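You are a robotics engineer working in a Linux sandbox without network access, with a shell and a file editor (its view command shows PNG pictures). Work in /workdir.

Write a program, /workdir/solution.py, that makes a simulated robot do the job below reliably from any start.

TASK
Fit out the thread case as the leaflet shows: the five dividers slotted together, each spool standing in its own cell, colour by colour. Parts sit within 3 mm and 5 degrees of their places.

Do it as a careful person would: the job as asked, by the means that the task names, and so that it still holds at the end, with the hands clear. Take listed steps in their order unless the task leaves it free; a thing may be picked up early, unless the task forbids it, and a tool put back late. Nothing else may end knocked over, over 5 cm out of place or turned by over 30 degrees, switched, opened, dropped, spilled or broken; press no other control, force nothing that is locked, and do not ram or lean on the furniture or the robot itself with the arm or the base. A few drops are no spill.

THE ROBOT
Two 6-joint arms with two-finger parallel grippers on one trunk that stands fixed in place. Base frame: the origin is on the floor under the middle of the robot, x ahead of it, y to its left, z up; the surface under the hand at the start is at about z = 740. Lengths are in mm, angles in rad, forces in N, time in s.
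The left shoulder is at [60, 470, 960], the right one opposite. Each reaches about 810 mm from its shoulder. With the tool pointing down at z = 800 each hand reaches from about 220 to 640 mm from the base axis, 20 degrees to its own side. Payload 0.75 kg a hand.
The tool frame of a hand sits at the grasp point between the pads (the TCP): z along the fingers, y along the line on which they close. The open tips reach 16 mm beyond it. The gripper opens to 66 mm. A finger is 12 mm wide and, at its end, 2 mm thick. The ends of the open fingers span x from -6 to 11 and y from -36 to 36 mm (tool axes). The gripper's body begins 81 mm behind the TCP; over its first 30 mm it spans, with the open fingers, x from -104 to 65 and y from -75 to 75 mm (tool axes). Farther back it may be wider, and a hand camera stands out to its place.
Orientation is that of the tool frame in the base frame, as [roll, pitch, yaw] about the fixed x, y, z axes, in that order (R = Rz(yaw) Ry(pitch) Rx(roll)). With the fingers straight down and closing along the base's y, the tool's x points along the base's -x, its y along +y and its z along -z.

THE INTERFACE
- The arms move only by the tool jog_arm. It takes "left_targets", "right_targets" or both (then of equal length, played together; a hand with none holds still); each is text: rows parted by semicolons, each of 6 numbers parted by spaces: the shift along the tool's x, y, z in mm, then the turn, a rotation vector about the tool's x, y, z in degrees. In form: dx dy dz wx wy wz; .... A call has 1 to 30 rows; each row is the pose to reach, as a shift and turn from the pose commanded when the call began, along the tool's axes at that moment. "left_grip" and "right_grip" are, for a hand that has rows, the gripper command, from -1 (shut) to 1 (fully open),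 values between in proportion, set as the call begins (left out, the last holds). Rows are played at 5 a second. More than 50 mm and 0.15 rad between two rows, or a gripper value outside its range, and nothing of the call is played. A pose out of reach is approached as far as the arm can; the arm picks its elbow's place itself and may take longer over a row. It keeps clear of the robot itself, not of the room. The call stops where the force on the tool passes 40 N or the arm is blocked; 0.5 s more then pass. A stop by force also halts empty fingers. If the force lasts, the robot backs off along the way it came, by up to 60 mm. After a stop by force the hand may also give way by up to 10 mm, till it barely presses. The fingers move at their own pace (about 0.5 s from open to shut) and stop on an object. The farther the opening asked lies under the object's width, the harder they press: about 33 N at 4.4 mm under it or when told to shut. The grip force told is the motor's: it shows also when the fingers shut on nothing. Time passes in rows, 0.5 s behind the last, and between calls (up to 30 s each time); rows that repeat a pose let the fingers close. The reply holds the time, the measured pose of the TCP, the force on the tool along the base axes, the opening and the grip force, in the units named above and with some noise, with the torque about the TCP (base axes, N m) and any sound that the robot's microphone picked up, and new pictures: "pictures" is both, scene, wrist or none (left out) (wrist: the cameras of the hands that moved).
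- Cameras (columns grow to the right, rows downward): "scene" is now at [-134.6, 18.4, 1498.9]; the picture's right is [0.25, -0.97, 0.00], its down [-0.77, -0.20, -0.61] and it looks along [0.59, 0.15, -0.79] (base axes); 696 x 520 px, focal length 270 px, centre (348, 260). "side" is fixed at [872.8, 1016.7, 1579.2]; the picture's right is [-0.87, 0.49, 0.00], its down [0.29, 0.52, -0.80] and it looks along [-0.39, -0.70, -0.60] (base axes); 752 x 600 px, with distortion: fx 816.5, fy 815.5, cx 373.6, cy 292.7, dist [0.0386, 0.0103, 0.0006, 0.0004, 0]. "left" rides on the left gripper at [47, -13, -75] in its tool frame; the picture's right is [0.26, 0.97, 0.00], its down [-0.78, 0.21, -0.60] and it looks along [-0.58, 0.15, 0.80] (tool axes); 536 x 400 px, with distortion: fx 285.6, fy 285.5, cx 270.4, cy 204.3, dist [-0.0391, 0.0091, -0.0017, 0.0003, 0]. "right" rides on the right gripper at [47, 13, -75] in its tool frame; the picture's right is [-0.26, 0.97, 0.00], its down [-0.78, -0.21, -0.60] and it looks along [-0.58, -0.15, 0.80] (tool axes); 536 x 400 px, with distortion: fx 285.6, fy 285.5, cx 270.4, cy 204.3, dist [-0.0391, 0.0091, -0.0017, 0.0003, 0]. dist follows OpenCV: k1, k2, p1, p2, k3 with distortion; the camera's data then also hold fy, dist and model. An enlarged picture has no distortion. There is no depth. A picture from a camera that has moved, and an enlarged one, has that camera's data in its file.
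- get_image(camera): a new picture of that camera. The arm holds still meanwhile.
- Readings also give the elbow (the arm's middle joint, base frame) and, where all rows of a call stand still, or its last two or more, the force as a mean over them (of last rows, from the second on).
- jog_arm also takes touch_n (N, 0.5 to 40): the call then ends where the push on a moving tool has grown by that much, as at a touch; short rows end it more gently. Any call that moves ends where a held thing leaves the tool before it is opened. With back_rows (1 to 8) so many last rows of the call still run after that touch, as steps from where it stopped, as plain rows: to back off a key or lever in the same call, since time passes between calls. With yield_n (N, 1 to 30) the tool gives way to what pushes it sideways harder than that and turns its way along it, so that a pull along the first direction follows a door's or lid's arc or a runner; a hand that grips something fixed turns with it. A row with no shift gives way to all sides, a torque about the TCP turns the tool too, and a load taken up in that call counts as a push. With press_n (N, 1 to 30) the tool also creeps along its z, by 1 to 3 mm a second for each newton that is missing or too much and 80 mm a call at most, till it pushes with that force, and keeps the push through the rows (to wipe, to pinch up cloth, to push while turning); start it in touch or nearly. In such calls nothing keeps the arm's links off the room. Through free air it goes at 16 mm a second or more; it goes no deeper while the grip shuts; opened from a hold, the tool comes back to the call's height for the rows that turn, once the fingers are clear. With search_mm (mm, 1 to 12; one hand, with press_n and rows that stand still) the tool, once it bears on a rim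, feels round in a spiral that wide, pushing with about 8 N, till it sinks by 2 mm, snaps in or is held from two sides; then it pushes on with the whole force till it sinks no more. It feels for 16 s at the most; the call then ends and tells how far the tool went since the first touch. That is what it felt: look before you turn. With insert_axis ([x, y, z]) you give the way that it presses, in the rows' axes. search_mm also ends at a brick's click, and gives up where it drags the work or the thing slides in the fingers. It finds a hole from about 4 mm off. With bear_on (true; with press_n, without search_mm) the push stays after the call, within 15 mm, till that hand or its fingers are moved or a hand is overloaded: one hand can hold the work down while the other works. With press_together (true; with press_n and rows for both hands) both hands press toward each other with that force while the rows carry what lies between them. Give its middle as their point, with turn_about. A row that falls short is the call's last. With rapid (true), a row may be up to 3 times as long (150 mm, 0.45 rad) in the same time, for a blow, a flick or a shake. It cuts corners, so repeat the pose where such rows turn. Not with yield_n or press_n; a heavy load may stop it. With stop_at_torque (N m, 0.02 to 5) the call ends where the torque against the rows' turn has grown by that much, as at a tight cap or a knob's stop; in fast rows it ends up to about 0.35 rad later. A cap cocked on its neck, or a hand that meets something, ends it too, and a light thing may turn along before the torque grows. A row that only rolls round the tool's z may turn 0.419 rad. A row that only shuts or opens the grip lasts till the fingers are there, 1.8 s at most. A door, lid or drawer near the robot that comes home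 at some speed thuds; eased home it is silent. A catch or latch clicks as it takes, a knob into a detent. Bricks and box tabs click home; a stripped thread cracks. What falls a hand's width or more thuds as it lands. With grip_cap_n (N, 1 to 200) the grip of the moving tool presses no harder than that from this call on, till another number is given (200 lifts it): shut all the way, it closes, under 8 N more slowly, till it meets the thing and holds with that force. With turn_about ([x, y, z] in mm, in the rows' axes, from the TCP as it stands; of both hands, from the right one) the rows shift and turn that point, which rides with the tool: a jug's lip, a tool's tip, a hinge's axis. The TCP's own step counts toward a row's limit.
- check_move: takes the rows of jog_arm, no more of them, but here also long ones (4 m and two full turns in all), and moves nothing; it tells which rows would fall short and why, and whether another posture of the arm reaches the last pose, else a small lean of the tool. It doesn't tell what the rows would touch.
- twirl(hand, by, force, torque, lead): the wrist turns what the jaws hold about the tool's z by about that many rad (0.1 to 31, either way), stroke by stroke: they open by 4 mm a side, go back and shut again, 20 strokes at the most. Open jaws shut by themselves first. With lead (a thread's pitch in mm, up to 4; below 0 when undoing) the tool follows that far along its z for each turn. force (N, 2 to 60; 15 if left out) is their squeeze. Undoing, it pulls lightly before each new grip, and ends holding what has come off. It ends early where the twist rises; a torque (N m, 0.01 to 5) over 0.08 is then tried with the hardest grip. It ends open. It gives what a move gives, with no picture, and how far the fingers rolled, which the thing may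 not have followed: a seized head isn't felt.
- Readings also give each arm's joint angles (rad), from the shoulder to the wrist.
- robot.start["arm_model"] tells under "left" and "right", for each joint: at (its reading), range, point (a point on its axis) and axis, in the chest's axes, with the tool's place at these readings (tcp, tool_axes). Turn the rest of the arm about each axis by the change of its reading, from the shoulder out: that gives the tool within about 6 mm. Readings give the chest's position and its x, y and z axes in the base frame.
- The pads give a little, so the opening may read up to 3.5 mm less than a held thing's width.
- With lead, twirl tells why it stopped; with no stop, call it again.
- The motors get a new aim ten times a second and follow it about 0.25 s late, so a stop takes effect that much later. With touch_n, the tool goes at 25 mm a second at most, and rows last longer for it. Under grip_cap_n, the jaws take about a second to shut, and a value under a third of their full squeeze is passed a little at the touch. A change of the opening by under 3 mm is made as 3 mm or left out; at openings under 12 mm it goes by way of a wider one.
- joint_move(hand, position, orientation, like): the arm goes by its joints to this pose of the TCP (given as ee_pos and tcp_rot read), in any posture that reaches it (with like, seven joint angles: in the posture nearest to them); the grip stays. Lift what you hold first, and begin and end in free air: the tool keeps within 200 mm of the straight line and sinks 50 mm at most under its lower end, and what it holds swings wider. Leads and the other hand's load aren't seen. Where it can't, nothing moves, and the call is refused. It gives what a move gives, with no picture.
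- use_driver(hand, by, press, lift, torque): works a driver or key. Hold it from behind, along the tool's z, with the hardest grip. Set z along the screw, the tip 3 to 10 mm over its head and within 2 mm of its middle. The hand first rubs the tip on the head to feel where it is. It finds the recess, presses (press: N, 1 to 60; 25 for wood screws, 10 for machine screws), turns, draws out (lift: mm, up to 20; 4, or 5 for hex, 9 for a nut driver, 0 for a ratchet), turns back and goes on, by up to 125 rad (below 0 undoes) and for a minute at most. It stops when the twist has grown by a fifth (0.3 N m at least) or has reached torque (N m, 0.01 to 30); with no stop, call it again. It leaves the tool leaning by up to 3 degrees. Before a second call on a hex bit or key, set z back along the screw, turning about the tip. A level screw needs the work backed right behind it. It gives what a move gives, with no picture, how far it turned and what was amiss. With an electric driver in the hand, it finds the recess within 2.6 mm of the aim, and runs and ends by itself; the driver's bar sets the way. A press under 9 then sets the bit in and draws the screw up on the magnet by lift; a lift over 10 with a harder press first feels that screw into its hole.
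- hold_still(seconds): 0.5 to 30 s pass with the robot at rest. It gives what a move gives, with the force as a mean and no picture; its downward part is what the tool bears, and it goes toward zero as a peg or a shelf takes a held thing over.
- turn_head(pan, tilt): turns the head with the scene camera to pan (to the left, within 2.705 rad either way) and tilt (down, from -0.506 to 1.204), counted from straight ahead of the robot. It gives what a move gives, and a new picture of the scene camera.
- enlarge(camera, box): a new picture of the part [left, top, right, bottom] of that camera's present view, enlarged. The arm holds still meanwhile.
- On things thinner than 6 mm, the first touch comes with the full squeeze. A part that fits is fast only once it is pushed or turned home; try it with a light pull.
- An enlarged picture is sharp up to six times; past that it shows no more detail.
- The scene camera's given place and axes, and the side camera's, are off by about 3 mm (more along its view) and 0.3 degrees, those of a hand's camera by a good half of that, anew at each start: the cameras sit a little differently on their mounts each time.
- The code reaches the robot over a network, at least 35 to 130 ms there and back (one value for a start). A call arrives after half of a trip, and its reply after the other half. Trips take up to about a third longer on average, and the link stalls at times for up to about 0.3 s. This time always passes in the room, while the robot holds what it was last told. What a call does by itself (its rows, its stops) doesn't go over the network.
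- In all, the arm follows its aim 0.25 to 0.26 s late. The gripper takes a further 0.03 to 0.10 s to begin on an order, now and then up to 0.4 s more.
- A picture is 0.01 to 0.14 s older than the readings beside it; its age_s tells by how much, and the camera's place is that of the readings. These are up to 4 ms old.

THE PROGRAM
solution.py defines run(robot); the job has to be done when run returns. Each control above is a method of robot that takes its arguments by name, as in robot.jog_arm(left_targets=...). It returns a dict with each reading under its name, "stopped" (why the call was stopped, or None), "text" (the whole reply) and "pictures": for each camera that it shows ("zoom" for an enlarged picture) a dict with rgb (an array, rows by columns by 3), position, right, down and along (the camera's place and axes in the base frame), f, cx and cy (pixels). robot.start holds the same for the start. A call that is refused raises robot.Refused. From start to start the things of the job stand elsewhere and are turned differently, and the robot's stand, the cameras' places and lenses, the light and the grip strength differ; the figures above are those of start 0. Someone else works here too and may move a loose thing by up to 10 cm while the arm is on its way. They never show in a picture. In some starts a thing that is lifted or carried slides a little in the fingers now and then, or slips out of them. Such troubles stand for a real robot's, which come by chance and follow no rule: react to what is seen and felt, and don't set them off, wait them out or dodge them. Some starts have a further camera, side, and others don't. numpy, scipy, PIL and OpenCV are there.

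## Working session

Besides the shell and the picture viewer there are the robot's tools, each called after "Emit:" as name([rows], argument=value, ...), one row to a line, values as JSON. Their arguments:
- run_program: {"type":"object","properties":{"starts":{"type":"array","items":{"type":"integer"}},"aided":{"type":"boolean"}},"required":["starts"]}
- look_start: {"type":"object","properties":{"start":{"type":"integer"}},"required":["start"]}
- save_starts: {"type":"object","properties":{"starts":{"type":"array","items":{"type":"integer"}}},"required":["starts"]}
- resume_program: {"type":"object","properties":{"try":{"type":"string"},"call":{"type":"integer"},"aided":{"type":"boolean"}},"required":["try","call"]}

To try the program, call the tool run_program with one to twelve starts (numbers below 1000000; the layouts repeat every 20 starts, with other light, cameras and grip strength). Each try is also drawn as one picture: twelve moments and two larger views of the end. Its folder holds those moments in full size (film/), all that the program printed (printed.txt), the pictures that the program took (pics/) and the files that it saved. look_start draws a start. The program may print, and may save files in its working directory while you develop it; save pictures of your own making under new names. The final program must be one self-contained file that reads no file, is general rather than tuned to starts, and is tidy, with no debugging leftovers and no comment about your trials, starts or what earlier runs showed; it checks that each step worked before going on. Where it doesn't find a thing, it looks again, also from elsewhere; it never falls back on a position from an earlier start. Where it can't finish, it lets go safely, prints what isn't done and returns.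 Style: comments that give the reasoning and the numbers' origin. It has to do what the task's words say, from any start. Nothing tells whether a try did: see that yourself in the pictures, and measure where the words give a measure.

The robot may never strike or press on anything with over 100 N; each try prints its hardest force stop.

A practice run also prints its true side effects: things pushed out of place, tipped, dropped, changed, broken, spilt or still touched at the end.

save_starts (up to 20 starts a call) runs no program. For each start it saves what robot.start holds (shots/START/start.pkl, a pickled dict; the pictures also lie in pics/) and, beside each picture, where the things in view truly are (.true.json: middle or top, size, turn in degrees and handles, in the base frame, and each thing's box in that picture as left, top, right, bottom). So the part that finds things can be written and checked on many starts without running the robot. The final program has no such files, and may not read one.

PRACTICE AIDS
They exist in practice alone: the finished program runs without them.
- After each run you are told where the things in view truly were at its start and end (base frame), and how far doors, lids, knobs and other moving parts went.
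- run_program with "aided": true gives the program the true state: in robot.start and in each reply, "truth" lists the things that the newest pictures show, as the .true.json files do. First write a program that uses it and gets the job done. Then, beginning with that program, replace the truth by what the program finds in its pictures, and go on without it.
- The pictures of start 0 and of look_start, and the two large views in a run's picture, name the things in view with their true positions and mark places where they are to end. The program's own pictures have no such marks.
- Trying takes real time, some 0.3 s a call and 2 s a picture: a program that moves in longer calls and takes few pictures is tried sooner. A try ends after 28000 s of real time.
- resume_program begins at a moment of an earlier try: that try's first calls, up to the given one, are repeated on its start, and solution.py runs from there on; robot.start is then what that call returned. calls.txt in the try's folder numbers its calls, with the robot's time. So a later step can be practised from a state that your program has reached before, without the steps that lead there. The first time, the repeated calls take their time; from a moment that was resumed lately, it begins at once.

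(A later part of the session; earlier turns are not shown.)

```bash
cd /workdir && cat src/d_arm.py
```

```text
# ---------------------------------------------------------------------------------------------
# The arms. They are soft and their readings are some degrees off, so each keeps two models: how
# its joints trail their commands, and where the hand truly is at given readings.
# ---------------------------------------------------------------------------------------------

UPPER_ARM, FOREARM, HAND = np.array([59.55, 0, 300]), 300.0, 199.75      # from arm_model
OPEN = 66.0
# Well inside the joints' ranges, and away from a straight elbow or wrist, where the least shift
# of the tool would swing the joints far.
LOWEST = np.array([-2.6, -1.50, 0.42, -1.50, 0.12, -2.92])
HIGHEST = np.array([2.6, 1.19, 3.02, 1.50, 2.10, 2.92])


def spin(axis, angles):
    """Rotation matrices about the y (1) or z (2) axis."""
    a, b = (axis + 1) % 3, (axis + 2) % 3
    rot = np.zeros(np.shape(angles) + (3, 3))
    rot[..., axis, axis] = 1
    rot[..., a, a] = rot[..., b, b] = np.cos(angles)
    rot[..., b, a], rot[..., a, b] = np.sin(angles), -np.sin(angles)
    return rot


def chain(q):
    """From the shoulder: the tool's pose, and for each joint its axis and a point on it."""
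    swung = spin(2, q[0])
    bent = swung @ spin(1, q[1] + q[2])
    rolled = bent @ spin(2, q[3])
    tool = rolled @ spin(1, q[4]) @ spin(2, q[5])
    elbow = swung @ spin(1, q[1]) @ UPPER_ARM
    wrist = elbow + FOREARM * bent[:, 2]
    axes = np.array([Z, swung[:, 1], swung[:, 1], bent[:, 2], rolled[:, 1], tool[:, 2]])
    return frame(tool, wrist + HAND * tool[:, 2]), axes, np.array([0 * Z] * 2 + [elbow] + [wrist] * 3)


def unchain(poses):
    """The joint angles, elbow up, for tool poses from the shoulder."""
    wrist = poses[..., :3, 3] - HAND * poses[..., :3, 2]
    span, upper = norm(wrist, axis=-1), norm(UPPER_ARM)
    drop = np.arccos(wrist[..., 2] / span)
    above, below = (np.arccos(np.clip((span ** 2 + a ** 2 - b ** 2) / (2 * span * a), -1, 1))
                    for a, b in ((upper, FOREARM), (FOREARM, upper)))
    swing = np.arctan2(wrist[..., 1], wrist[..., 0])
    shoulder = drop - above - np.arctan2(UPPER_ARM[0], UPPER_ARM[2])
    rest = spin(1, -drop - below) @ spin(2, -swing) @ poses[..., :3, :3]
    return np.stack([swing, shoulder, drop + below - shoulder,
                     np.arctan2(rest[..., 1, 2], rest[..., 0, 2]),
                     np.arccos(np.clip(rest[..., 2, 2], -1, 1)),
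                     np.arctan2(rest[..., 2, 1], -rest[..., 2, 0])], -1)


def burden(q):
    """The torque (N m) of the arm's weight on each joint, for about a kilogram a link."""
    upper, fore = np.sin(q[..., 1] + 0.2), np.sin(q[..., 1] + q[..., 2])
    steep = np.cos(q[..., 1] + q[..., 2])
    (c3, c4), (s3, s4) = (np.moveaxis(f(q[..., 3:5]), -1, 0) for f in (np.cos, np.sin))
    elbow = 5.6 * fore + 0.8 * (fore * c4 + steep * c3 * s4)
    return np.stack([0 * fore, 9.6 * upper + elbow, elbow, -0.8 * fore * s3 * s4,
                     0.8 * (steep * s4 + fore * c3 * c4), 0 * fore], -1)


def hand_pieces(side, width):
    """The hand as blocks of 2 x 2 x 2 corners in the tool frame, from the task and pictures."""
    lens = -13 if side == "left" else 13
    rings = [[(z, -x, x, s * width / 2, s * (width / 2 + thick)) for z, x, thick in pair]
             for s in (-1, 1)
             for pair in (((16, 5, 1.5), (0, 9, 7)), ((0, 9, 7), (-45, 20, 24)),
                          ((-45, 29, 25), (-81, 27, 42)))]
    rings += [[(z, *across) for z in depth] for depth, across in (
        ((-81, -105), (-28, 28, -75, 75)),                  # the fingers' rail
        ((-68, -95), (25, 65, lens - 15, lens + 15)),      # the camera
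        ((-95, -142), (-114, -25, -25, 25)),               # the housing opposite
        ((-105, -230), (-30, 30, -35, 35)))]                # the wrist
    return np.array([[[[(x, y, ring[0]) for y in ring[3:]] for x in ring[1:3]] for ring in pair]
                     for pair in rings], float)


@functools.cache
def hand_points(side, width):
    """Points all over the hand, closer together on the fingers."""
    points = []
    for piece in hand_pieces(side, width):
        gap = 6 if piece[..., 2].max() > -1 else 17
        shares = [np.linspace(0, 1, 2 + int(norm(np.diff(piece, axis=k), axis=-1).max() / gap))
                  for k in range(3)]
        block = np.einsum("ai,bj,ck,ijkx->abcx", *(np.c_[1 - s, s] for s in shares), piece)
        skin = np.ones(block.shape[:3], bool)
        skin[1:-1, 1:-1, 1:-1] = False
        points.append(block[skin])
    return np.vstack(points)


class Trouble(Exception):
    """A step did not work out, and the table has to be looked over before going on."""


class Arm:
    # What is unknown at first, as standard deviations: the joints' zeros, their give under the
    # burden, where the shoulder is, where the hand sits, and a rest that changes with posture.
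    DOUBT = np.r_[0.02, 0.02, 0.03, 0.05, 0.05, 0.05, 0, 0.001, 0.001, 0.015, 0.015, 0,
                  [4] * 3, [0.005] * 3, [1] * 3, [0.003] * 3, [0.6] * 3, [0.003] * 3]
    # A picture is a moment older than its readings, and the joints tremble by so much (rad).
    TREMBLE = np.array([0.0005, 0.0005, 0.0005, 0.002, 0.003, 0.002])

    def __init__(self, robot, side):
        self.robot, self.side, start = robot, side, robot.start
        self.shoulder = shift(*np.add(start["chest position"], start["arm_model"][side]["point"][1]))
        self.mount = inv(self.reported(start)) @ Picture(start["pictures"][side]).pose
        self.errors, self.doubt = np.zeros(len(self.DOUBT)), np.diag(self.DOUBT ** 2)
        self.sense = np.zeros(6)            # which way each joint last went, -1..1
        self.trail = np.zeros((2, 6))       # what lag() has been found to miss, going down and up
        self.aim = None                     # the pose last commanded, None where that isn't known
        self.held = self.hold = None        # the body in the hand, and its pose in the tool frame
        self.q = self.goal = unchain(inv(self.shoulder) @ self.reported(start))
        self.rest = np.array([1.1 if side == "left" else -1.1, -0.2, 1.75, 0, 1.5, 0])
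        self.read(start)

    def reported(self, reply):
        rot = Rotation.from_euler("xyz", reply[self.side + "_tcp_rot"]).as_matrix()
        return frame(rot, reply[self.side + "_ee_pos"])

    def read(self, reply):
        q = unchain(inv(self.shoulder) @ self.reported(reply))
        if reply[self.side + "_joint angles"][5] < 0:       # the same pose, wrist bent the other way
            q[3:] = wrapped(q[3] + np.pi), -q[4], wrapped(q[5] + np.pi)
        kept = np.r_[np.ones(24), np.full(6, np.exp(-norm(q - self.q) / 0.4))]
        self.errors *= kept
        self.doubt = self.doubt * np.outer(kept, kept) + np.diag((1 - kept ** 2) * self.DOUBT ** 2)
        self.q, self.width = q, reply[self.side + "_width"]
        self.update()

    def update(self):
        zero, give, root, tip, rest = self.errors.reshape(5, 6)
        self.bend = lambda q: zero + give * burden(q)
        self.root, self.tip = twisted(self.shoulder, root), twisted(np.eye(4), tip + rest)
        self.pose = self.pose_at(self.q)
        if self.held:
            self.held.pose = self.pose @ self.hold

    def pose_at(self, q):
        """Where the tool truly is when the joints read q."""
        return self.root @ chain(q + self.bend(q))[0] @ self.tip

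    def angles_for(self, poses):
        true = unchain(inv(self.root) @ poses @ inv(self.tip))
        return true - self.bend(true)

    def strain(self, poses):
        """How awkward poses are: 0 at ease, about 1 near the limits, inf beyond them. The margin
        to the limits is kept for the corrections that follow from looking."""
        q = self.angles_for(poses)
        room = np.minimum(q - LOWEST, HIGHEST - q) - (0.1, 0.03, 0.15, 0.15, 0.1, 0.12)
        cost = (np.maximum(1 - room / (0.2, 0.1, 0.35, 1.0, 0.4, 0.4), 0) ** 2).sum(-1)
        return np.where(room.min(-1) > 0, cost, np.inf)

    def freedom(self, things):
        """The freedom of things that ride on the hand, and how the errors move the hand."""
        _, axes, points = chain(self.q + self.bend(self.q))
        reach = self.pose[:3, 3] - self.root[:3, 3]
        joints = np.vstack([np.cross(axes, reach - points).T, axes.T])
        root = np.block([[np.eye(3), np.cross(np.eye(3), reach).T], [np.zeros((3, 3)), np.eye(3)]])
        tip = np.kron(np.eye(2), self.pose[:3, :3])
        slopes = np.hstack([joints, joints * burden(self.q), root, tip, tip])
        spread = slopes @ self.doubt @ slopes.T + joints * self.TREMBLE ** 2 @ joints.T
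        return Freedom(things, self.pose[:3, 3], np.linalg.cholesky(spread)), slopes

    def learn(self, freedom, slopes):
        """A Kalman step from where a fit has found the hand."""
        before = freedom.basis @ freedom.basis.T
        gain = self.doubt @ slopes.T @ inv(before)
        self.errors += gain @ freedom.moved
        self.doubt -= gain @ (before - freedom.spread) @ gain.T
        self.update()

    def lag(self, q):
        """Reading less command (rad): sag, and friction against the way that each joint goes.
        The figures were measured by moving the joints to and fro."""
        weight = burden(q)
        sag = np.array([0, 4.6, 2, 0, 0, 0]) + weight * (0, 1.4, 1.4, 11, 11, 0)
        friction = np.array([3.5, 2, 3.5, 2.5, 2.5, 5]) + abs(weight) * (0, 0.9, 0.9, 0, 0, 0)
        return ((sag - self.sense * friction) / 1000
                + self.trail.mean(0) + self.sense * (self.trail[1] - self.trail[0]) / 2)

    def follow(self, path, width=None, free=True, **options):
        """Lead the joints through these readings, five a second. In free air, what they fall
        short by at the end is remembered and allowed for from then on."""
        if self.aim is None:
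            self.aim, self.goal = self.shoulder @ chain(self.q - self.lag(self.q))[0], self.q
        if width is not None:
            options[self.side + "_grip"] = float(np.clip(width / (OPEN / 2) - 1, -1, 1))
        for first in range(0, len(path), 30):
            rows = []
            for q in path[first:first + 30]:
                self.sense, self.goal = np.clip(self.sense + (q - self.goal) / 0.001, -1, 1), q
                aim = self.shoulder @ chain(q - self.lag(q))[0]
                row = twist_to(inv(self.aim) @ aim, np.eye(4)) / (1, 1, 1, DEG, DEG, DEG)
                rows.append(" ".join(f"{number:.3f}" for number in row))
            reply = self.robot.jog_arm(**{self.side + "_targets": "; ".join(rows)}, **options)
            self.aim = aim
            self.read(reply)
            if reply["stopped"]:
                self.aim, self.anchored = None, False
                raise Trouble(f"the {self.side} arm was stopped ({reply['stopped']})")
        if free:
            share = 0.55 + 0.3 * np.outer((-1, 1), self.sense)
            self.trail = np.clip(self.trail + share * (self.q - self.goal), -0.03, 0.03)
        return reply

    anchored = False

    def anchor(self):
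        """Rows count from the pose last commanded, which no reading tells: command one outright."""
        self.sense[:], self.trail[:] = 0, 0
        aim = self.shoulder @ chain(self.q - self.lag(self.q))[0]
        angles = Rotation.from_matrix(aim[:3, :3]).as_euler("xyz")
        with contextlib.suppress(self.robot.Refused):
            self.read(self.robot.joint_move(hand=self.side, position=aim[:3, 3].tolist(),
                                            orientation=angles.tolist()))
            self.aim, self.goal, self.anchored = aim, self.q, True

    def trace(self, poses, **options):
        path = self.angles_for(np.array(poses))
        if ((path < LOWEST) | (path > HIGHEST)).any():
            raise Trouble(f"the {self.side} arm cannot reach that far")
        return self.follow(path, **options)

    def line(self, pose, step=15.0, **options):
        """Go straight to a pose in steps of at most so many mm, slowing down towards it."""
        start = self.pose_at(self.goal)
        twist = twist_to(pose, start)
        count = 1 + int(1.6 * max(norm(twist[:3]) / step, norm(twist[3:]) / 0.09))
        shares = np.sin(np.linspace(0, np.pi / 2, count + 1)[1:])
        return self.trace([twisted(start, share * twist) for share in shares], **options)

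    def settle(self, pose, within=1.0, tries=4, step=15.0):
        """Go to a pose, and go on correcting until the readings put the tool that near to it."""
        self.line(pose, step)
        for _ in range(tries):
            if norm(twist_to(pose, self.pose) * (1, 1, 0.6, 60, 60, 60)) < within:
                break
            self.goal = self.q
            self.trace([pose])
```

```bash
cd /workdir && cat src/e_room.py
```

```text
# ---------------------------------------------------------------------------------------------
# The room: where everything is believed to be, and the looks that keep that true.
# ---------------------------------------------------------------------------------------------

# The leaflet's steps 4 to 6: the rows from the back to the knob, each from left to right.
COLOURS = ("red", "orange", "yellow", "green", "teal", "blue", "purple", "pink",
           "brown", "white", "grey", "black")
SURE, DOUBTFUL = 0.62, 0.4          # shares of an outline: right fits reach 0.7, wrong ones 0.3


def turns(step, start=0, stop=180):
    return [turn(Z * angle * DEG) for angle in np.arange(start, stop, step)]


class Room:
    def __init__(self, robot):
        self.robot = robot
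        self.arms = self.left, self.right = Arm(robot, "left"), Arm(robot, "right")
        self.case, self.rack = Body("case", case_shape()), Body("rack", rack_shape())
        self.board, self.leaflet = Body("board", board_shape()), Body("leaflet", leaflet_shape())
        self.dividers = [Body(kind + " divider", divider_shape(kind == "long"))
                         for kind in ("long", "long", "short", "short", "short")]
        self.spools = [Body(colour + " spool", spool_shape(colour)) for colour in COLOURS]
        self.balance = {name: Picture(data).balance() for name, data in robot.start["pictures"].items()}
        self.table = self.scene = None      # scene: the head camera's whole view

    @property
    def bodies(self):
        return [body for body in (self.case, self.rack, self.board, self.leaflet, DECK,
                                  *self.dividers, *self.spools) if body.pose is not None]

    def with_load(self, body):
        return [body] + [other for other in self.bodies if other.on is body]

    def put(self, body, pose):
        for other in self.with_load(body)[1:]:
            other.pose = pose @ inv(body.pose) @ other.pose
        body.pose = pose

    def ground(self, point):
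        """What lies under a point, and how high a part stands on it above the table."""
        for body, height in ((self.case, FLOOR), (self.rack, PLANK), (self.board, PLANK)):
            if body.pose is not None and body.distance([*point[:2], TABLE + 4])[0] < 0:
                return body, height
        return None, 0.0

    # ----- Pictures

    def hide_arms(self, picture, own=None):
        cube = np.array(list(itertools.product((-1, 1), repeat=3)))
        for arm in self.arms:
            pieces = hand_pieces(arm.side, arm.width).reshape(-1, 8, 1, 3)
            for piece in pieces[:6] + 1.5 * cube if arm is own else pieces + 3 * cube:
                picture.hide(carry(arm.pose, piece.reshape(-1, 3)))
            joints = carry(arm.root, chain(arm.q + arm.bend(arm.q))[2])
            for link in () if arm is own else (joints[1:3], joints[2:4]):
                picture.hide((link[:, None] + 42 * cube).reshape(-1, 3))
        return picture

    def zoom(self, point, radius):
        """An enlarged picture of the head camera round a point."""
        (pixel,), (depth,) = self.scene.project(point)
        half = np.maximum(radius * self.scene.focal[0] / depth, 58) * np.array([1, 0.75])
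        pixel = np.clip(pixel, half + 1, self.scene.size - half - 1)
        box = [int(number) for number in (*(pixel - half), *(pixel + half))]
        data = self.robot.enlarge(camera="scene", box=box)["pictures"]["zoom"]
        picture = Picture(data, self.balance["scene"])
        picture.pose = self.scene.pose
        return self.hide_arms(picture)

    def snap(self, arm):
        """A picture of the hand's camera; the row that stands still lets the arm come to rest."""
        data = arm.follow([arm.goal], free=False, pictures="wrist")["pictures"][arm.side]
        picture = Picture(data, self.balance[arm.side])
        picture.pose = arm.pose @ arm.mount
        return self.hide_arms(picture, arm)

    def tone_of(self, body, stuff, pictures):
        """The tones that the pictures show where that stuff of a body should be in view."""
        found, points = [np.zeros((0, 3))], carry(body.pose, body.shape.inside(stuff))
        bodies = [body] + [other for other in self.bodies if other is not body]
        for picture in pictures:
            eye, pixels = picture.pose[:3, 3], picture.project(points)[0]
            _, met, face = cast(bodies, eye, unit(points - eye))
            own = (met == stuff) & (face < 100) & picture.shows(pixels)
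            found.append(tones(picture.colours(pixels[None])[0, own]))
        return np.vstack(found)

    # ----- Finding things

    def test(self, body, pictures, reach):
        """Fit a body, with its load, near where it is put, and tell how well that fits."""
        group = self.with_load(body)
        looks = [(picture, group) for picture in pictures]
        turning = 1.2 * reach / body.shape.radius / DEG
        share, count = Fit(looks, self.bodies, [sliding(group, reach / 2, turning)], reach, 6).support()
        if body in self.spools:
            tone = self.tone_of(body, body.shape.stuff[1], pictures)
            like = likeness(tone[:, None], np.array([STUFF[colour] for colour in COLOURS]))
            names = {body.name, self.spools[like.sum(0).argmax()].name}
            if len(names) > 1 and names != {"white spool", "grey spool"}:
                return 0.0
        return share * min(1, count / 12)

    def choose(self, body, poses, pictures, reach, enough=SURE):
        """Put the body at the pose that fits best, if any does."""
        before, best = body.pose, (DOUBTFUL * enough / SURE, None)
        for pose in poses:
            self.put(body, pose)
            best = max(best, (self.test(body, pictures, reach), body.pose), key=lambda fit: fit[0])
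            if best[0] > enough + 0.1:
                break
        if best[1] is None and before is None:
            body.pose = None
        else:
            self.put(body, before if best[1] is None else best[1])
        return best[1] is not None

    def find_furniture(self, pictures):
        """The case, the rack, the leaflet and the board: where they were, or else anywhere."""
        view = TopView(pictures, 8)
        for body, rests, enough in ((self.case, turns(10), SURE), (self.rack, turns(10), 0.5),
                                    (self.leaflet, turns(4, -40, 41) @ LEANING, 0.35),
                                    (self.board, turns(10), 0.5)):
            before = body.pose
            if before is not None and self.choose(body, [before], pictures, 6, enough * 1.2):
                continue
            others = [other for other in self.bodies if other not in self.with_load(body)]
            guesses = view.guesses(body.shape, rests, others, self.table, 9)
            if not self.choose(body, guesses, pictures, 20, enough):
                raise Trouble(f"the {body.name} is not to be seen")
            if before is not None and before[:3, 0] @ body.pose[:3, 0] < 0:
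                self.put(body, body.pose @ HALF_TURN)

    def spool_poses(self, guesses, eye):
        """Set each guess down, along the line of sight, on whatever it could rest on there."""
        for guess in guesses:
            middle = carry(guess, Z * SPOOL_HEIGHT / 2)
            for height in (PLANK, 0.0, FLOOR):
                way = (eye - middle) * height / (eye - middle)[2]
                if any(self.ground(middle + way + 5 * aside)[1] == height for aside in (X, -X, Y, -Y)):
                    yield shift(*way) @ guess
                    if lean(guess) > 1:
                        yield twisted(guess, np.r_[way, Z * np.pi], middle)

    def find_spools(self, pictures):
        view = TopView(pictures, 4)
        # The strong colours come first, so that they are out of the way for the others.
        white, grey = (self.spools[COLOURS.index(colour)] for colour in ("white", "grey"))
        for spool in sorted(self.spools, key=lambda spool: spool in (white, grey)):
            for rests in ([np.eye(4)], turns(22.5) @ LYING):
                if spool.pose is None or self.test(spool, pictures, 3) < SURE:
                    others = [body for body in self.bodies if body is not spool]
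                    guesses = view.guesses(spool.shape, rests, others, self.table, 9)
                    known = [] if spool.pose is None else [spool.pose]
                    spool.pose = None
                    self.choose(spool, [*known, *self.spool_poses(guesses, view.eye)], pictures, 8)
        # White and grey differ in brightness alone; the brightest parts read 5.0 and 4.55.
        light = [self.tone_of(spool, spool.shape.stuff[1], pictures)[:, 0]
                 if spool.pose is not None else () for spool in (white, grey)]
        light = [np.percentile(part, 85) if len(part) > 50 else 4.8 for part in light]
        if light[1] > light[0] + 0.05:
            white.pose, grey.pose = grey.pose, white.pose
        for spool in self.spools:
            spool.on = None if spool.pose is None else self.ground(spool.middle)[0]

    def level_camera(self, pictures):
        """The parts' known sizes tell the head camera's true height and tilt."""
        parts = [body for body in self.bodies if body not in (DECK, self.leaflet)]
        freedoms = [leeway([self.scene, *pictures], (0, 0, 6), (0.7, 0.7, 0))]
        freedoms += [sliding([body], 15, 1) for body in parts]
        for _ in range(2):
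            Fit([(picture, parts) for picture in pictures], self.bodies, freedoms, 3)

    def find_knob(self, pictures):
        """The case looks the same both ways round but for its knob, which is far yellower than
        anything it may be seen against."""
        yellow = []
        for _ in range(2):
            tone = self.tone_of(self.case, STUFF["brass"], pictures)
            yellow.append((tone[:, 2] > 0.75).sum() / (len(tone) + 10))
            self.case.pose = self.case.pose @ HALF_TURN
        if yellow[1] > yellow[0]:
            self.case.pose = self.case.pose @ HALF_TURN

    def find_dividers(self, pictures):
        for divider, y in zip(self.dividers, RACK_AT):
            if divider.pose is None:
                divider.pose, divider.on = self.rack.pose @ shift(0, y, PLANK + 15), self.rack

    def survey(self):
        """Find everything with the head camera; the arms have to be out of the way."""
        first = self.table is None
        if first:
            data = self.robot.turn_head(pan=0.0, tilt=0.9)["pictures"]["scene"]
            self.scene = self.hide_arms(Picture(data, self.balance["scene"]))
            self.table = TopView([self.scene], 8).table()
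        pictures = [self.zoom((430, y, TABLE), 340) for y in (380, -380, 0)]
        self.find_furniture(pictures)
        self.find_dividers(pictures)
        self.find_spools(pictures)
        if first:
            self.level_camera(pictures)
            self.find_knob([self.zoom(self.case.middle, 190)])

    def look(self, arm, *wanted):
        """Measure the hand, its load and the things round it, by its camera and the head's."""
        wrist = self.snap(arm)
        head = self.zoom(wanted[0].middle, 180)
        parts = [body for body in self.bodies if body not in (DECK, self.leaflet)]
        before = [body.pose for body in parts]
        hand, slopes = arm.freedom([wrist, arm.held] if arm.held else [wrist])
        freedoms = [hand]
        for body in parts:
            if body is arm.held:        # the pads fix it crosswise, but it can slide between them
                freedoms.append(leeway([body], (2, 0.7, 2), (0.7, 2, 0.4), arm.pose[:3, :3]))
            elif body in self.dividers:
                freedoms.append(leeway([body], (1, 0.4, 0.4), (1, 0.2, 0.2), body.pose[:3, :3]))
            else:
                freedoms.append(sliding(self.with_load(body), 1.2, 80 / body.shape.radius))
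        reach = 4 + 1.5 * norm(hand.basis * np.c_[[1, 1, 1, 100, 100, 100]])
        fit = Fit([(wrist, parts), (head, parts)], self.bodies, freedoms, reach, int(reach / 3))
        LOG("look", arm, fit, wrist, head, hand, reach, wanted)
        missed = [body.name for body in wanted if fit.support(body)[0] < DOUBTFUL]
        if missed or fit.support(picture=wrist)[0] < DOUBTFUL:
            for body, pose in zip(parts, before):
                body.pose = pose
            raise Trouble(f"the {(*missed, arm.side + ' hand')[0]} is not where it was expected")
        if arm.held:
            arm.hold = arm.mount @ inv(wrist.pose) @ arm.held.pose
        arm.learn(hand, slopes)
```

```bash
cd /workdir && cat src/f_moves.py src/g_job.py
```

```text
# ---------------------------------------------------------------------------------------------
# Moving about: choosing among poses of the hand, and getting there without touching anything.
# ---------------------------------------------------------------------------------------------

DOWN = turn(X * np.pi)              # fingers down, camera towards +x


def tilted(degrees):
    """A hand that points down and leans over to its camera's side."""
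    return turn(Y * degrees * DEG) @ DOWN


def raised(poses, height):
    return shift(z=height) @ poses


class Mover(Room):
    def clearance(self, arm, pose, width, ignore=(), load=None, limit=25.0):
        """The least distance, up to a limit, from the hand at a pose to anything else. load gives
        points in the tool frame that count as part of the hand."""
        points = hand_points(arm.side, round(width))
        points = carry(pose, points if load is None else np.vstack([points, load]))
        gap = min(limit, 2 * (points[:, 2].min() - TABLE) + 4)      # the table is known best
        for body in self.bodies:
            if body not in ignore and body is not arm.held:
                # The deck goes with the shoulder, wherever the cameras have found that to be.
                place = shift(*(arm.root - arm.shoulder)[:3, 3]) if body is DECK else body.pose
                local = (points - place[:3, 3]) @ place[:3, :3]
                local = local[(abs(local - body.shape.middle) < body.shape.half + gap).all(1)]
                if len(local):
                    gap = min(gap, body.shape.distance(local).min() - 6 * (body is self.leaflet))
        return gap

    def best(self, arm, poses, width, lift, ignore=(), extra=0.0, below=np.inf):
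        """The cost and number of the best of some poses, each to be come at from lift mm above."""
        poses = np.array(poses)
        costs = np.maximum(arm.strain(poses), arm.strain(raised(poses, lift))) + extra
        costs[poses[:, 2, 2] > -0.5] = np.inf
        best = (below, None)
        for number in np.argsort(costs):
            if costs[number] >= best[0]:
                break
            gap = min(self.clearance(arm, raised(poses[number], height), width, ignore, limit=12)
                      for height in (0, lift / 2, lift))
            if gap > 2 and costs[number] + 12 / gap - 1 < best[0]:
                best = (costs[number] + 12 / gap - 1, number)
        return best if best[1] is not None else (np.inf, None)

    def route(self, arm, goal, width):
        """Joint angles that lead to goal: straight, or else with the hand drawn up and back."""
        def aside(q, up, back):
            return arm.angles_for(shift(-back * np.cos(q[0]), -back * np.sin(q[0]), up) @ arm.pose_at(q))

        def room(q):
            return self.clearance(arm, arm.pose_at(q), width, load=load)

        load = carry(arm.hold, arm.held.shape.outline(Z, 9)[0]) if arm.held else None
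        needed, best = min(20, room(arm.goal) - 2, room(goal) - 2), (-np.inf, None)
        for up, back in ((0, 0), (25, 10), (60, 30), (60, -40), (100, 90), (150, 60), (150, -60)):
            stops = np.array([arm.goal, aside(arm.goal, up, back), aside(goal, up, back), goal])
            stops[1:3] = np.clip(stops[1:3], LOWEST, HIGHEST)
            fine = np.vstack([np.linspace(a, b, 20) for a, b in zip(stops, stops[1:])])
            poses = [arm.pose_at(q) for q in fine]
            # A row may be 50 mm and 0.15 rad; the allowance for friction needs some of that.
            steps = [twist_to(b, a) for a, b in zip(poses, poses[1:])]
            way = np.cumsum([0] + [max(norm(s[:3]) / 30, norm(s[3:]) / 0.1) + 1e-6 for s in steps])
            count = int(way[-1]) + 4
            pace = np.minimum(np.minimum(np.arange(count) + 1, count - np.arange(count)), 4)
            path = np.stack([np.interp(np.cumsum(pace) / pace.sum() * way[-1], way, joint)
                             for joint in fine.T], 1)
            best = max(best, (min(map(room, path)), path), key=lambda option: option[0])
            if best[0] >= needed:
                break
        if best[0] < min(needed, 4):
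            raise Trouble(f"the {arm.side} arm has no clear way")
        return best[1]

    def travel(self, arm, goal, width=None):
        if not arm.anchored:
            arm.anchor()
        if norm(goal - arm.goal) > 0.01:
            arm.follow(self.route(arm, goal, max(arm.width, width or 0)), width)

    def park(self, arm):
        self.travel(arm, arm.rest, None if arm.held else OPEN)

    def go(self, arm, pose, width=None):
        self.park(self.right if arm is self.left else self.left)
        self.travel(arm, arm.angles_for(pose), width)

    def view(self, arm, point, distance, aside=0.0):
        """Bring the open hand's camera to bear on a point, rolled about so far from straight."""
        sight = shift(*-carry(arm.mount, unit(np.array([0, -0.3, 1])) * distance))
        leans = (-15, 0, 15, 30)
        poses = np.array([shift(*point) @ yaw @ tilted(t) @ sight
                          for t in leans for yaw in turns(15, stop=360)])
        extra = abs(arm.angles_for(poses)[:, 5] - aside) + np.repeat(leans, 24) / 30
        _, number = self.best(arm, poses, OPEN, -25, extra=extra)
        if number is None:
            raise Trouble(f"the {arm.side} hand's camera cannot get a view")
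        self.go(arm, poses[number], OPEN)

    def take(self, arm, body, pose, width, thickness, lift):
        """Close the fingers, coming from above, on a body that is so thick between them."""
        grasp = inv(body.pose) @ pose
        self.go(arm, raised(pose, lift), width)
        self.look(arm, body)
        arm.settle(raised(body.pose @ grasp, 35), 2.5)
        self.look(arm, body)
        arm.settle(body.pose @ grasp, 1.5)
        self.look(arm, body)
        arm.follow([arm.goal] * 3, width=0, free=False)
        if abs(arm.width + 1.5 - thickness) > 2.4:          # the pads give by up to 3.5 mm
            raise Trouble(f"the fingers closed to {arm.width:.1f} mm on the {body.name}")

    def pick(self, arm, body, pose, width, thickness, lift):
        self.take(arm, body, pose, width, thickness, lift)
        arm.held, body.on, arm.hold = body, arm, inv(arm.pose) @ body.pose
        arm.line(raised(arm.pose_at(arm.goal), lift))
        self.look(arm, body)

    def let_go(self, arm, width):
        if arm.held:
            arm.held.on, arm.held = self.ground(arm.held.middle)[0], None
        arm.follow([arm.goal] * 2, width=width, free=False)


# ---------------------------------------------------------------------------------------------
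# The job.
# ---------------------------------------------------------------------------------------------

# Where the parts belong, in the case's frame and in the leaflet's order.
SLOTS = ([shift(0, y, RIM - 15) for y in LONG_AT]
         + [shift(x, 0, RIM - 15) @ turn(Z * np.pi / 2) for x in SHORT_AT])
CELLS = [shift(PITCH * (k % 4 - 1.5), PITCH * (1 - k // 4), FLOOR) for k in range(12)]
THREAD = 33.6                       # a spool's diameter


def slanted(slot, half, forward, height, slant, aside=(0, 0)):
    """A divider over its slot, placed by the lower corner of its leading (+x) end: that is moved
    forward, and up to a height over the rim; slant is how much higher the other corner is, and
    aside moves each of the two sideways."""
    return (slot @ shift(half + forward, aside[0], 15 + height)
            @ turn(np.array([0, slant, aside[0] - aside[1]]) / (2 * half)) @ shift(-half, 0, 15))


class Job(Mover):
    def divider_grasps(self, long):
        """Tool poses in a divider's frame, tips 20 mm under its upper edge, and their costs."""
        options = list(itertools.product((-26, 26, 70) if long else (0, 52), (0, 12, 22, 30, 36)))
        return (np.array([shift(along, 0, 11) @ tilted(tilt) for along, tilt in options]),
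                np.array([(along / 50) ** 2 + (tilt / 28) ** 2 for along, tilt in options]))

    def plan_divider(self, arm, divider, slot):
        half, best = divider.shape.half[0], (np.inf,)
        for grasp, extra in zip(*self.divider_grasps(half > 100)):
            picks = np.array([divider.pose, divider.pose @ HALF_TURN]) @ grasp
            slots = self.case.pose @ np.array([slot, slot @ HALF_TURN])
            starts = np.array([slanted(s, half, -10, 12, 22) @ grasp for s in slots])
            pick_cost, pick = self.best(arm, picks, 20, 50, [divider])
            put_cost, put = self.best(arm, slots @ grasp, 12, 35, [divider], arm.strain(starts))
            if extra + pick_cost + put_cost < best[0]:
                best = (extra + pick_cost + put_cost, picks[pick], inv(self.case.pose) @ slots[put])
        return best

    def slot_in(self, arm, slot):
        divider = arm.held
        half = divider.shape.half[0]

        def tool(*place, **aside):
            return slanted(self.case.pose @ slot, half, *place, **aside) @ inv(arm.hold)

        def corners():
            """The two lower corners: forward of, beside and above their places at the rim."""
            ends = np.array([(half, 0, -15), (-half, 0, -15)])
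            return carry(inv(self.case.pose @ slot) @ divider.pose, ends) - ends - 30 * Z

        self.go(arm, tool(-10, 22, 22))
        self.look(arm, self.case, divider); LOG("c", "hover", corners(), arm)
        arm.settle(tool(-10, 5, 22), 1.5)
        self.look(arm, self.case, divider); LOG("c", "over", corners(), arm)
        arm.settle(tool(-9, -7, 22), 1.0)
        self.look(arm, self.case, divider); LOG("c", "in", corners(), arm)
        sway = np.sin(np.arange(1, 19) * np.pi / 3)
        ramp = np.linspace(0, 1, len(sway))
        for width in (1.5, 2.5, 3.5):
            start = corners()[0, 0]
            arm.trace([tool(start + (3 - start) * min(1, 1.5 * r), -7, 22, aside=(s, s)) for r, s in zip(ramp, sway * width)], free=False)
            self.look(arm, self.case, divider); LOG("c", "push", corners(), arm)
            if corners()[0, 0] > -2:
                break
        for width in (1.5, 2.5, 3.5):
            start = corners()[1, 2] + 7
            arm.trace([tool(3, -7, start + (-2 - start) * min(1, 1.3 * r ** 0.6), aside=(0, s)) for r, s in zip(ramp, sway * width)], free=False)
            self.look(arm, self.case, divider); LOG("c", "lower", corners(), arm)
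            if corners()[1, 2] < -3:
                break
        arm.trace([tool(0, -9 - 19 * r, 0, aside=(s, s)) for r, s in zip(ramp, sway)], free=False)
        self.look(arm, self.case, divider); LOG("c", "down", corners(), arm)
        self.let_go(arm, 12)
        divider.pose = self.case.pose @ slot
        arm.line(raised(arm.pose, 45))
        self.look(arm, self.case, divider); LOG("c", "end", corners(), arm)

    def spool_tools(self, pose, angle):
        return pose @ turns(15, stop=360) @ shift(z=46) @ tilted(angle)

    def plan_spool(self, arm, spool, goal):
        best = (np.inf,)
        for angle in (0, 10, 20, 28, 35):
            picks = self.spool_tools(spool.pose, angle)
            pick_cost, pick = self.best(arm, picks, 52, 70, [spool])
            put_cost, _ = self.best(arm, self.spool_tools(goal, angle), 42, 72, [spool])
            if (cost := pick_cost + put_cost + (angle / 25) ** 2) < best[0]:
                best = (cost, picks[pick])
        return best

    def stand(self, arm, cell):
        spool = arm.held
        places = cell @ turns(10, stop=360)
        _, number = self.best(arm, self.case.pose @ places @ inv(arm.hold), 42, 72)

        def tool(height):
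            return raised(self.case.pose @ places[number] @ inv(arm.hold), height)

        def off():
            return twist_to(spool.pose, self.case.pose @ places[number]) / (1, 1, 1, DEG, DEG, DEG)

        self.go(arm, tool(72))
        self.look(arm, self.case, spool); LOG("c", "hover", off(), arm)
        arm.settle(tool(40), 2.5)
        arm.settle(tool(7), 2)
        self.look(arm, self.case, spool); LOG("c", "low", off(), arm)
        arm.settle(tool(4), 0.8); LOG("c", "settled", off(), arm)
        arm.line(tool(-1.5), 3, free=False)
        self.look(arm, self.case, spool); LOG("c", "touch", off(), arm)
        self.let_go(arm, 42)
        spool.pose = shift(*off()[:2]) @ self.case.pose @ places[number]
        arm.line(raised(arm.pose, 50))
        self.look(arm, self.case, spool); LOG("c", "end", off(), arm)
```

```bash
cd /workdir && cut -c1-220 runs/009_start1/trace.txt
```

```text
[9 t=0] surveyed 7.06779387
[13 t=0]   look l reach 44 w 0.86/604 h 0.81/603 case 0.84/272 0.81/450 moved [ 4.9  5.6 -1.   0.6  2.8  0.1]
[16 t=0]   look l reach 13 w 0.81/741 h 0.80/1056 rack 0.70/323 0.60/326 moved [ 2.8 -0.8 -2.6 -0.2  0.6 -0.2]
[16 t=0] plan 0.658511324068134
[19 t=0]   look l reach 8 w 0.89/398 h 0.82/965 long divider 0.97/91 0.93/166 moved [ 2.1 -1.8  0.3  0.  -0.3  0.1]
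[22 t=0]   look l reach 6 w 0.96/405 h 0.82/953 long divider 0.97/101 0.91/153 moved [ 0.6 -0.1  0.3  0.2 -0.1  0. ]
[25 t=0]   look l reach 6 w 0.94/317 h 0.81/891 long divider 0.96/100 0.93/115 moved [ 0.4 -0.2  0.3  0.1 -0.   0. ]
[29 t=0]   look l reach 6 w 0.83/246 h 0.81/875 long divider 0.93/43 0.98/157 moved [ 0.4 -0.2 -0.1  0.1 -0.  -0. ]
[32 t=0]   look l reach 8 w 0.79/232 h 0.83/706 case 0.74/140 0.79/418 long divider 0.96/68 0.97/105 moved [-0.2  0.5 -0.1  0.1 -0.   0. ]
[32 t=0] hover [-8.4 -1.  18.7 -7.2 -0.7 41.5] dq [ 0.  7. -7.  1.  6. -2.] w 3.0 hold [25.7 -0.4 10.9] [  -0.1    0.5 -179.8]
[35 t=0]   look l reach 6 w 0.79/213 h 0.81/665 case 0.72/126 0.79/397 long divider 0.94/67 0.97/104 moved [ 0.5  0.1 -0.1 -0.1  0.   0. ]
[35 t=0] over [-9.5  0.7  5.1 -8.4  0.1 27. ] dq [-2. -2.  3.  2. -1. -6.] w 3.0 hold [25.7 -0.4 11. ] [  -0.2    0.4 -179.8]
[38 t=0]   look l reach 6 w 0.79/192 h 0.82/649 case 0.77/123 0.79/380 long divider 0.96/69 0.97/101 moved [ 0.1  0.1  0.1 -0.  -0.   0. ]
[38 t=0] in [-9.3 -0.3 -8.8 -8.  -1.1 14.7] dq [ 1. -1.  3. -1. -3. -3.] w 3.0 hold [25.5 -0.3 11.6] [  -0.3    0.8 -179.8]
[41 t=0]   look l reach 6 w 0.70/183 h 0.81/637 case 0.64/114 0.79/377 long divider 0.96/69 0.95/98 moved [ 0.2  0.1  0.3 -0.1 -0.1  0. ]
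[41 t=0] push [-5.2 -1.5 -6.8 -3.6 -5.  18.8] dq [ 11.  -6.   3.   2. -14.  -0.] w 3.0 hold [25.3 -0.3 12.1] [  -0.3    0.9 -179.7]
[44 t=0]   look l reach 6 w 0.67/160 h 0.83/648 case 0.58/92 0.80/375 long divider 0.94/68 0.97/93 moved [ 0.1 -0.2  0.3 -0.1 -0.  -0. ]
[44 t=0] push [-0.3 -1.2 -8.3  1.  -2.2 15.9] dq [ 5. -1.  3.  4. -9.  0.] w 3.0 hold [25.3 -0.3 12.3] [  -0.1    1.  -179.7]
[47 t=0]   look l reach 6 w 0.74/151 h 0.84/663 case 0.63/82 0.80/375 long divider 0.93/68 0.95/101 moved [ 0.1  0.1  0.2  0.1 -0.1 -0. ]
[47 t=0] lower [ -0.2  -0.  -14.6   0.   -0.5  -5. ] dq [ 3.  1. -3. -2. -3. -0.] w 3.0 hold [25.  -0.1 14.5] [  -0.2    3.9 -179.6]
[50 t=0]   look l reach 6 w 0.73/123 h 0.80/610 case 0.55/54 0.74/334 long divider 0.95/69 0.93/89 moved [ 0.4 -0.  -0.2 -0.2  0.  -0. ]
[50 t=0] down [ -0.7  -0.4 -29.1  -0.6   0.3 -27.2] dq [ 0.  0.  1.  1. -3.  0.] w 3.0 hold [25.1 -0.1 14.1] [  -0.3    4.3 -179.6]
[54 t=0]   look l reach 6 w 0.82/231 h 0.83/723 case 0.74/134 0.76/397 long divider 0.94/84 0.95/132 moved [-0.3 -0.6 -0.5  0.2 -0.   0. ]
[54 t=0] end [  0.1   0.4 -30.2   0.1   0.3 -30.1] dq [ 0. -4.  0. -3. -6.  4.] w 12.0 hold [25.1 -0.1 14.1] [  -0.3    4.3 -179.6]
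[54 t=0] plan 0.7566964840577701
[57 t=0]   look l reach 7 w 0.91/491 h 0.86/777 long divider 0.97/89 0.91/118 moved [ 0.2  0.6 -0.7  0.1  0.1  0. ]
[60 t=0]   look l reach 6 w 0.96/442 h 0.84/689 long divider 0.97/101 0.92/87 moved [ 0.3  0.4 -0.   0.1  0.  -0. ]
[63 t=0]   look l reach 6 w 0.93/240 h 0.83/604 long divider 0.96/78 0.93/71 moved [ 0.1  0.3  0.4  0.1 -0.   0. ]
[67 t=0]   look l reach 6 w 0.93/451 h 0.82/619 long divider 0.96/67 0.94/73 moved [-0.1  0.1 -0.2 -0.   0.1  0. ]
[70 t=0]   look l reach 6 w 0.71/260 h 0.84/875 case 0.66/141 0.76/417 long divider 0.96/68 0.97/109 moved [-1.   0.1  0.7  0.2  0.3 -0. ]
[70 t=0] hover [-12.    3.1  20.1 -10.9   2.8  42.1] dq [-2.  7. -7.  2. -5. -6.] w 3.0 hold [24.5 -0.3 10.9] [   0.2    0.1 -179.7]
[74 t=0]   look l reach 6 w 0.73/241 h 0.83/827 case 0.56/104 0.73/376 long divider 0.96/67 0.96/100 moved [-0.3  0.5  0.5  0.1  0.1 -0. ]
[74 t=0] over [-10.2  -0.5   1.8  -8.8   0.3  25.7] dq [-1.  5.  1.  2. -5. -1.] w 3.0 hold [24.6 -0.3 11.1] [   0.     0.6 -179.7]
[78 t=0]   look l reach 6 w 0.77/248 h 0.78/777 case 0.62/107 0.64/332 long divider 0.93/67 0.95/96 moved [-0.1  0.1 -0.3  0.1  0.1  0. ]
[78 t=0] in [-7.7  0.6 -7.5 -6.6  0.4 14.4] dq [-1.  1. -1.  2.  0. -2.] w 3.0 hold [24.5 -0.3 11.1] [   0.1    0.6 -179.7]
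[81 t=0]   look l reach 6 w 0.76/242 h 0.79/778 case 0.58/98 0.64/316 long divider 0.96/68 0.96/99 moved [-0.4  0.2  0.1  0.1  0.1 -0. ]
[81 t=0] push [ 0.  -0.4 -6.1  1.3  0.1 17. ] dq [ 2. -1. -4.  3. -3.  5.] w 3.0 hold [24.4 -0.3 11.3] [   0.2    0.4 -179.6]
[84 t=0]   look l reach 6 w 0.75/233 h 0.78/754 case 0.54/88 0.65/317 long divider 0.96/68 0.87/90 moved [-0.6  0.4  0.   0.2  0.2 -0. ]
[84 t=0] lower [ 1.3  0.7 -6.   1.3 -0.2 -7.9] dq [ 3. -5.  3. -5. -8.  1.] w 3.0 hold [24.4 -0.2 11.5] [   0.2    0.1 -179.6]
[87 t=0]   look l reach 6 w 0.71/166 h 0.75/697 case 0.41/39 0.65/311 long divider 0.87/62 0.88/79 moved [-0.4  0.2 -0.7 -0.  -0.   0. ]
[87 t=0] down [  1.3  -0.6 -27.8   1.3   0.1 -26.1] dq [ 1.  1. -2. -1.  1.  6.] w 3.0 hold [25.  -0.4  9.9] [   0.     0.5 -179.7]
[91 t=0]   look l reach 6 w 0.74/240 h 0.78/819 case 0.73/120 0.70/371 long divider 0.72/62 0.90/127 moved [-0.3 -0.3  0.2  0.1  0.  -0.1]
[91 t=0] end [  0.8  -0.3 -30.1   0.8   0.  -30.1] dq [-0. -3. -2.  2. -0.  0.] w 12.0 hold [25.  -0.4  9.9] [   0.     0.5 -179.7]
[91 t=0] plan 0.4395934922985216
[94 t=0]   look l reach 6 w 0.91/342 h 0.79/828 short divider 0.93/68 0.92/133 moved [ 0.4 -0.  -0.1 -0.1 -0.  -0.1]
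[97 t=0]   look l reach 6 w 0.86/313 h 0.78/761 short divider 0.94/83 0.90/123 moved [ 0.1  0.1  0.1  0.1 -0.1  0. ]
[101 t=0]   look l reach 6 w 0.85/294 h 0.77/690 short divider 0.97/94 0.89/78 moved [ 0.1 -0.2  0.1  0.  -0.1  0. ]
[105 t=0]   look l reach 6 w 0.94/383 h 0.75/616 short divider 0.93/64 0.91/97 moved [-0.1  0.1 -0.1 -0.  -0.   0. ]
[108 t=0]   look l reach 7 w 0.85/405 h 0.74/605 case 0.91/119 0.62/233 short divider 0.80/40 0.68/56 moved [-0.  -0.1  0.1 -0.  -0.2  0.1]
[108 t=0] hover [-11.2   0.4  20.6  -9.7   0.2  42.5] dq [ 1.  2. -2. -6.  1.  3.] w 3.0 hold [ 0.5 -0.3 12.9] [   0.1   -0.3 -179.6]
[115 t=0]   look l reach 6 w 0.82/341 h 0.75/554 case 0.87/96 0.65/222 short divider 0.78/39 0.76/59 moved [ 0.1 -0.2  0.  -0.   0.   0.1]
[115 t=0] over [-10.   -0.4   5.3  -8.5  -1.4  27.2] dq [ 0. -2.  1.  1. -3. -5.] w 3.0 hold [ 0.6 -0.3 13.3] [   0.1   -0.4 -179.6]
[119 t=0]   look l reach 6 w 0.85/303 h 0.76/539 case 0.87/78 0.68/223 short divider 0.69/38 0.83/63 moved [ 0.1 -0.1  0.1  0.   0.1  0.1]
[119 t=0] in [-8.2  0.4 -8.  -6.8  0.9 13.4] dq [ 1.  3. -2. -0.  6.  3.] w 3.0 hold [ 0.8 -0.2 13.8] [   0.1   -0.4 -179.6]
[122 t=0]   look l reach 6 w 0.88/329 h 0.73/545 case 0.84/87 0.59/214 short divider 0.76/41 0.81/63 moved [0.1 0.  0.2 0.  0.1 0.1]
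[122 t=0] push [-5.  -0.2 -6.1 -3.2  1.8 17.7] dq [-11.  -1.  -3.  -9.  -7.   8.] w 3.0 hold [ 0.9 -0.2 13.7] [  -0.1   -0.3 -179.7]
[125 t=0]   look l reach 6 w 0.89/358 h 0.71/545 case 0.88/85 0.58/215 short divider 0.65/37 0.64/50 moved [0.1 0.1 0.1 0.1 0.1 0.1]
[125 t=0] push [-0.1 -0.  -7.   1.7 -0.7 16.5] dq [ -1.   1.  -5. -10.   0.   4.] w 3.0 hold [ 1.  -0.2 13.9] [   0.1   -0.3 -179.6]
[128 t=0]   look l reach 6 w 0.83/292 h 0.71/481 case 0.94/78 0.59/190 short divider 0.67/38 0.86/55 moved [ 0.4  0.2 -0.   0.   0.   0. ]
[128 t=0] lower [ 0.8 -0.1 -8.3  0.8  0.1 -8.8] dq [-3.  1. -2. -2. -2. -2.] w 3.0 hold [ 0.8 -0.1 14.6] [   0.1    0.  -179.4]
[131 t=0]   look l reach 6 w 0.83/242 h 0.72/480 case 0.79/55 0.59/199 short divider 0.55/27 0.91/49 moved [ 0.2  0.5  0.3  0.1 -0.  -0.1]
[131 t=0] down [  0.3  -0.2 -28.8   0.3   0.2 -27.4] dq [ 3.  0. -1. -6.  2.  8.] w 3.0 hold [ 0.6 -0.1 15. ] [   0.1    0.3 -179.4]
[135 t=0]   look l reach 6 w 0.71/279 h 0.72/477 case 0.87/89 0.65/224 short divider 0.45/26 0.51/19 moved [-0.3  0.2 -0.1 -0.  -0.1  0. ]
[135 t=0] end [  0.3   0.2 -30.7   0.3   0.9 -31.1] dq [ 0.  3. -5.  1.  2.  7.] w 12.0 hold [ 0.6 -0.1 15. ] [   0.1    0.3 -179.4]
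[135 t=0] plan 0.43339194512864965
[138 t=0]   look l reach 6 w 0.84/370 h 0.78/712 short divider 0.93/77 0.90/129 moved [-1.7  0.7  0.1 -0.   0.2  0.1]
[141 t=0]   look l reach 6 w 0.83/368 h 0.78/670 short divider 0.95/83 0.91/126 moved [ 0.2  0.1  0.2  0.  -0.1  0. ]
[144 t=0]   look l reach 6 w 0.83/298 h 0.78/615 short divider 0.91/91 0.89/76 moved [-1.6  0.8  0.1 -0.  -0.1 -0. ]
[148 t=0]   look l reach 6 w 0.89/345 h 0.77/600 short divider 0.85/57 0.91/98 moved [-0.4  0.3 -0.2 -0.1  0.2  0.1]
[151 t=0]   look l reach 6 w 0.75/417 h 0.72/709 case 0.81/156 0.62/290 short divider 0.79/38 0.53/39 moved [-0.3  0.2  0.5 -0.1 -0.1 -0. ]
[151 t=0] hover [-9.8 -1.2 20.4 -8.3 -0.3 41.7] dq [ 1.  4. -5. -1. -1.  6.] w 3.0 hold [-0.4 -0.3 11.7] [   0.1   -0.2 -179.9]
[155 t=0]   look l reach 6 w 0.71/297 h 0.76/701 case 0.78/116 0.65/278 short divider 0.75/36 0.71/51 moved [ 0.1 -0.2 -0.1 -0.1 -0.  -0. ]
[155 t=0] over [-11.7  -0.6   4.8 -10.   -0.5  27.6] dq [-1.  1. -3. -3. -1.  3.] w 3.0 hold [-0.5 -0.2 11.7] [   0.2   -0.1 -179.8]
[161 t=0]   look l reach 6 w 0.73/259 h 0.77/667 case 0.82/101 0.66/269 short divider 0.69/38 0.71/51 moved [-0.2 -0.1 -0.2 -0.1 -0.   0. ]
[161 t=0] in [-9.4 -0.5 -6.5 -7.9 -0.2 15.5] dq [ 0.  0. -4. -0.  4.  1.] w 3.0 hold [-0.4 -0.2 12. ] [   0.2   -0.1 -179.8]
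[164 t=0]   look l reach 6 w 0.79/287 h 0.73/647 case 0.86/104 0.63/265 short divider 0.72/39 0.55/40 moved [ 0.1 -0.1  0.1 -0.  -0.1 -0.1]
[164 t=0] push [-0.2  0.7 -6.3  1.3  1.2 15.6] dq [-5. -1. -0. -5. -3. -0.] w 3.0 hold [-0.3 -0.2 11.8] [   0.2   -0.4 -179.8]
[167 t=0]   look l reach 6 w 0.67/242 h 0.74/593 case 0.81/86 0.65/235 short divider 0.67/38 0.67/41 moved [ 0.2  0.3 -0.2 -0.  -0.1 -0. ]
[167 t=0] lower [ 0.4  0.9 -8.   0.4  0.7 -5.6] dq [-4. -3.  1. -2. -1. -2.] w 3.0 hold [-0.3 -0.2 11.8] [   0.3    1.  -179.8]
[170 t=0]   look l reach 6 w 0.39/75 h 0.75/579 case 0.67/14 0.65/234 short divider 0.62/30 0.90/43 moved [ 0.1 -0.  -0.   0.  -0.  -0. ]
[170 t=0] Traceback (most recent call last):
  File "solution.py", line 13, in run
    J.pick(a,d,plan[1],20,4,50); J.slot_in(a,plan[2])
                                 ~~~~~~~~~^^^^^^^^^^^
  File "/workdir/dev/sol.py", line 1289, in slot_in
    self.look(arm, self.case, divider); LOG("c", "down", corners(), arm)
    ~~~~~~~~~^^^^^^^^^^^^^^^^^^^^^^^^^
  File "/workdir/dev/sol.py", line 1085, in look
    raise Trouble(f"the {(*missed, arm.side + ' hand')[0]} is not where it was expected")
sol.Trouble: the left hand is not where it was expected

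[170 t=0] cpu 23.935153441 real 243.4538598060608
```

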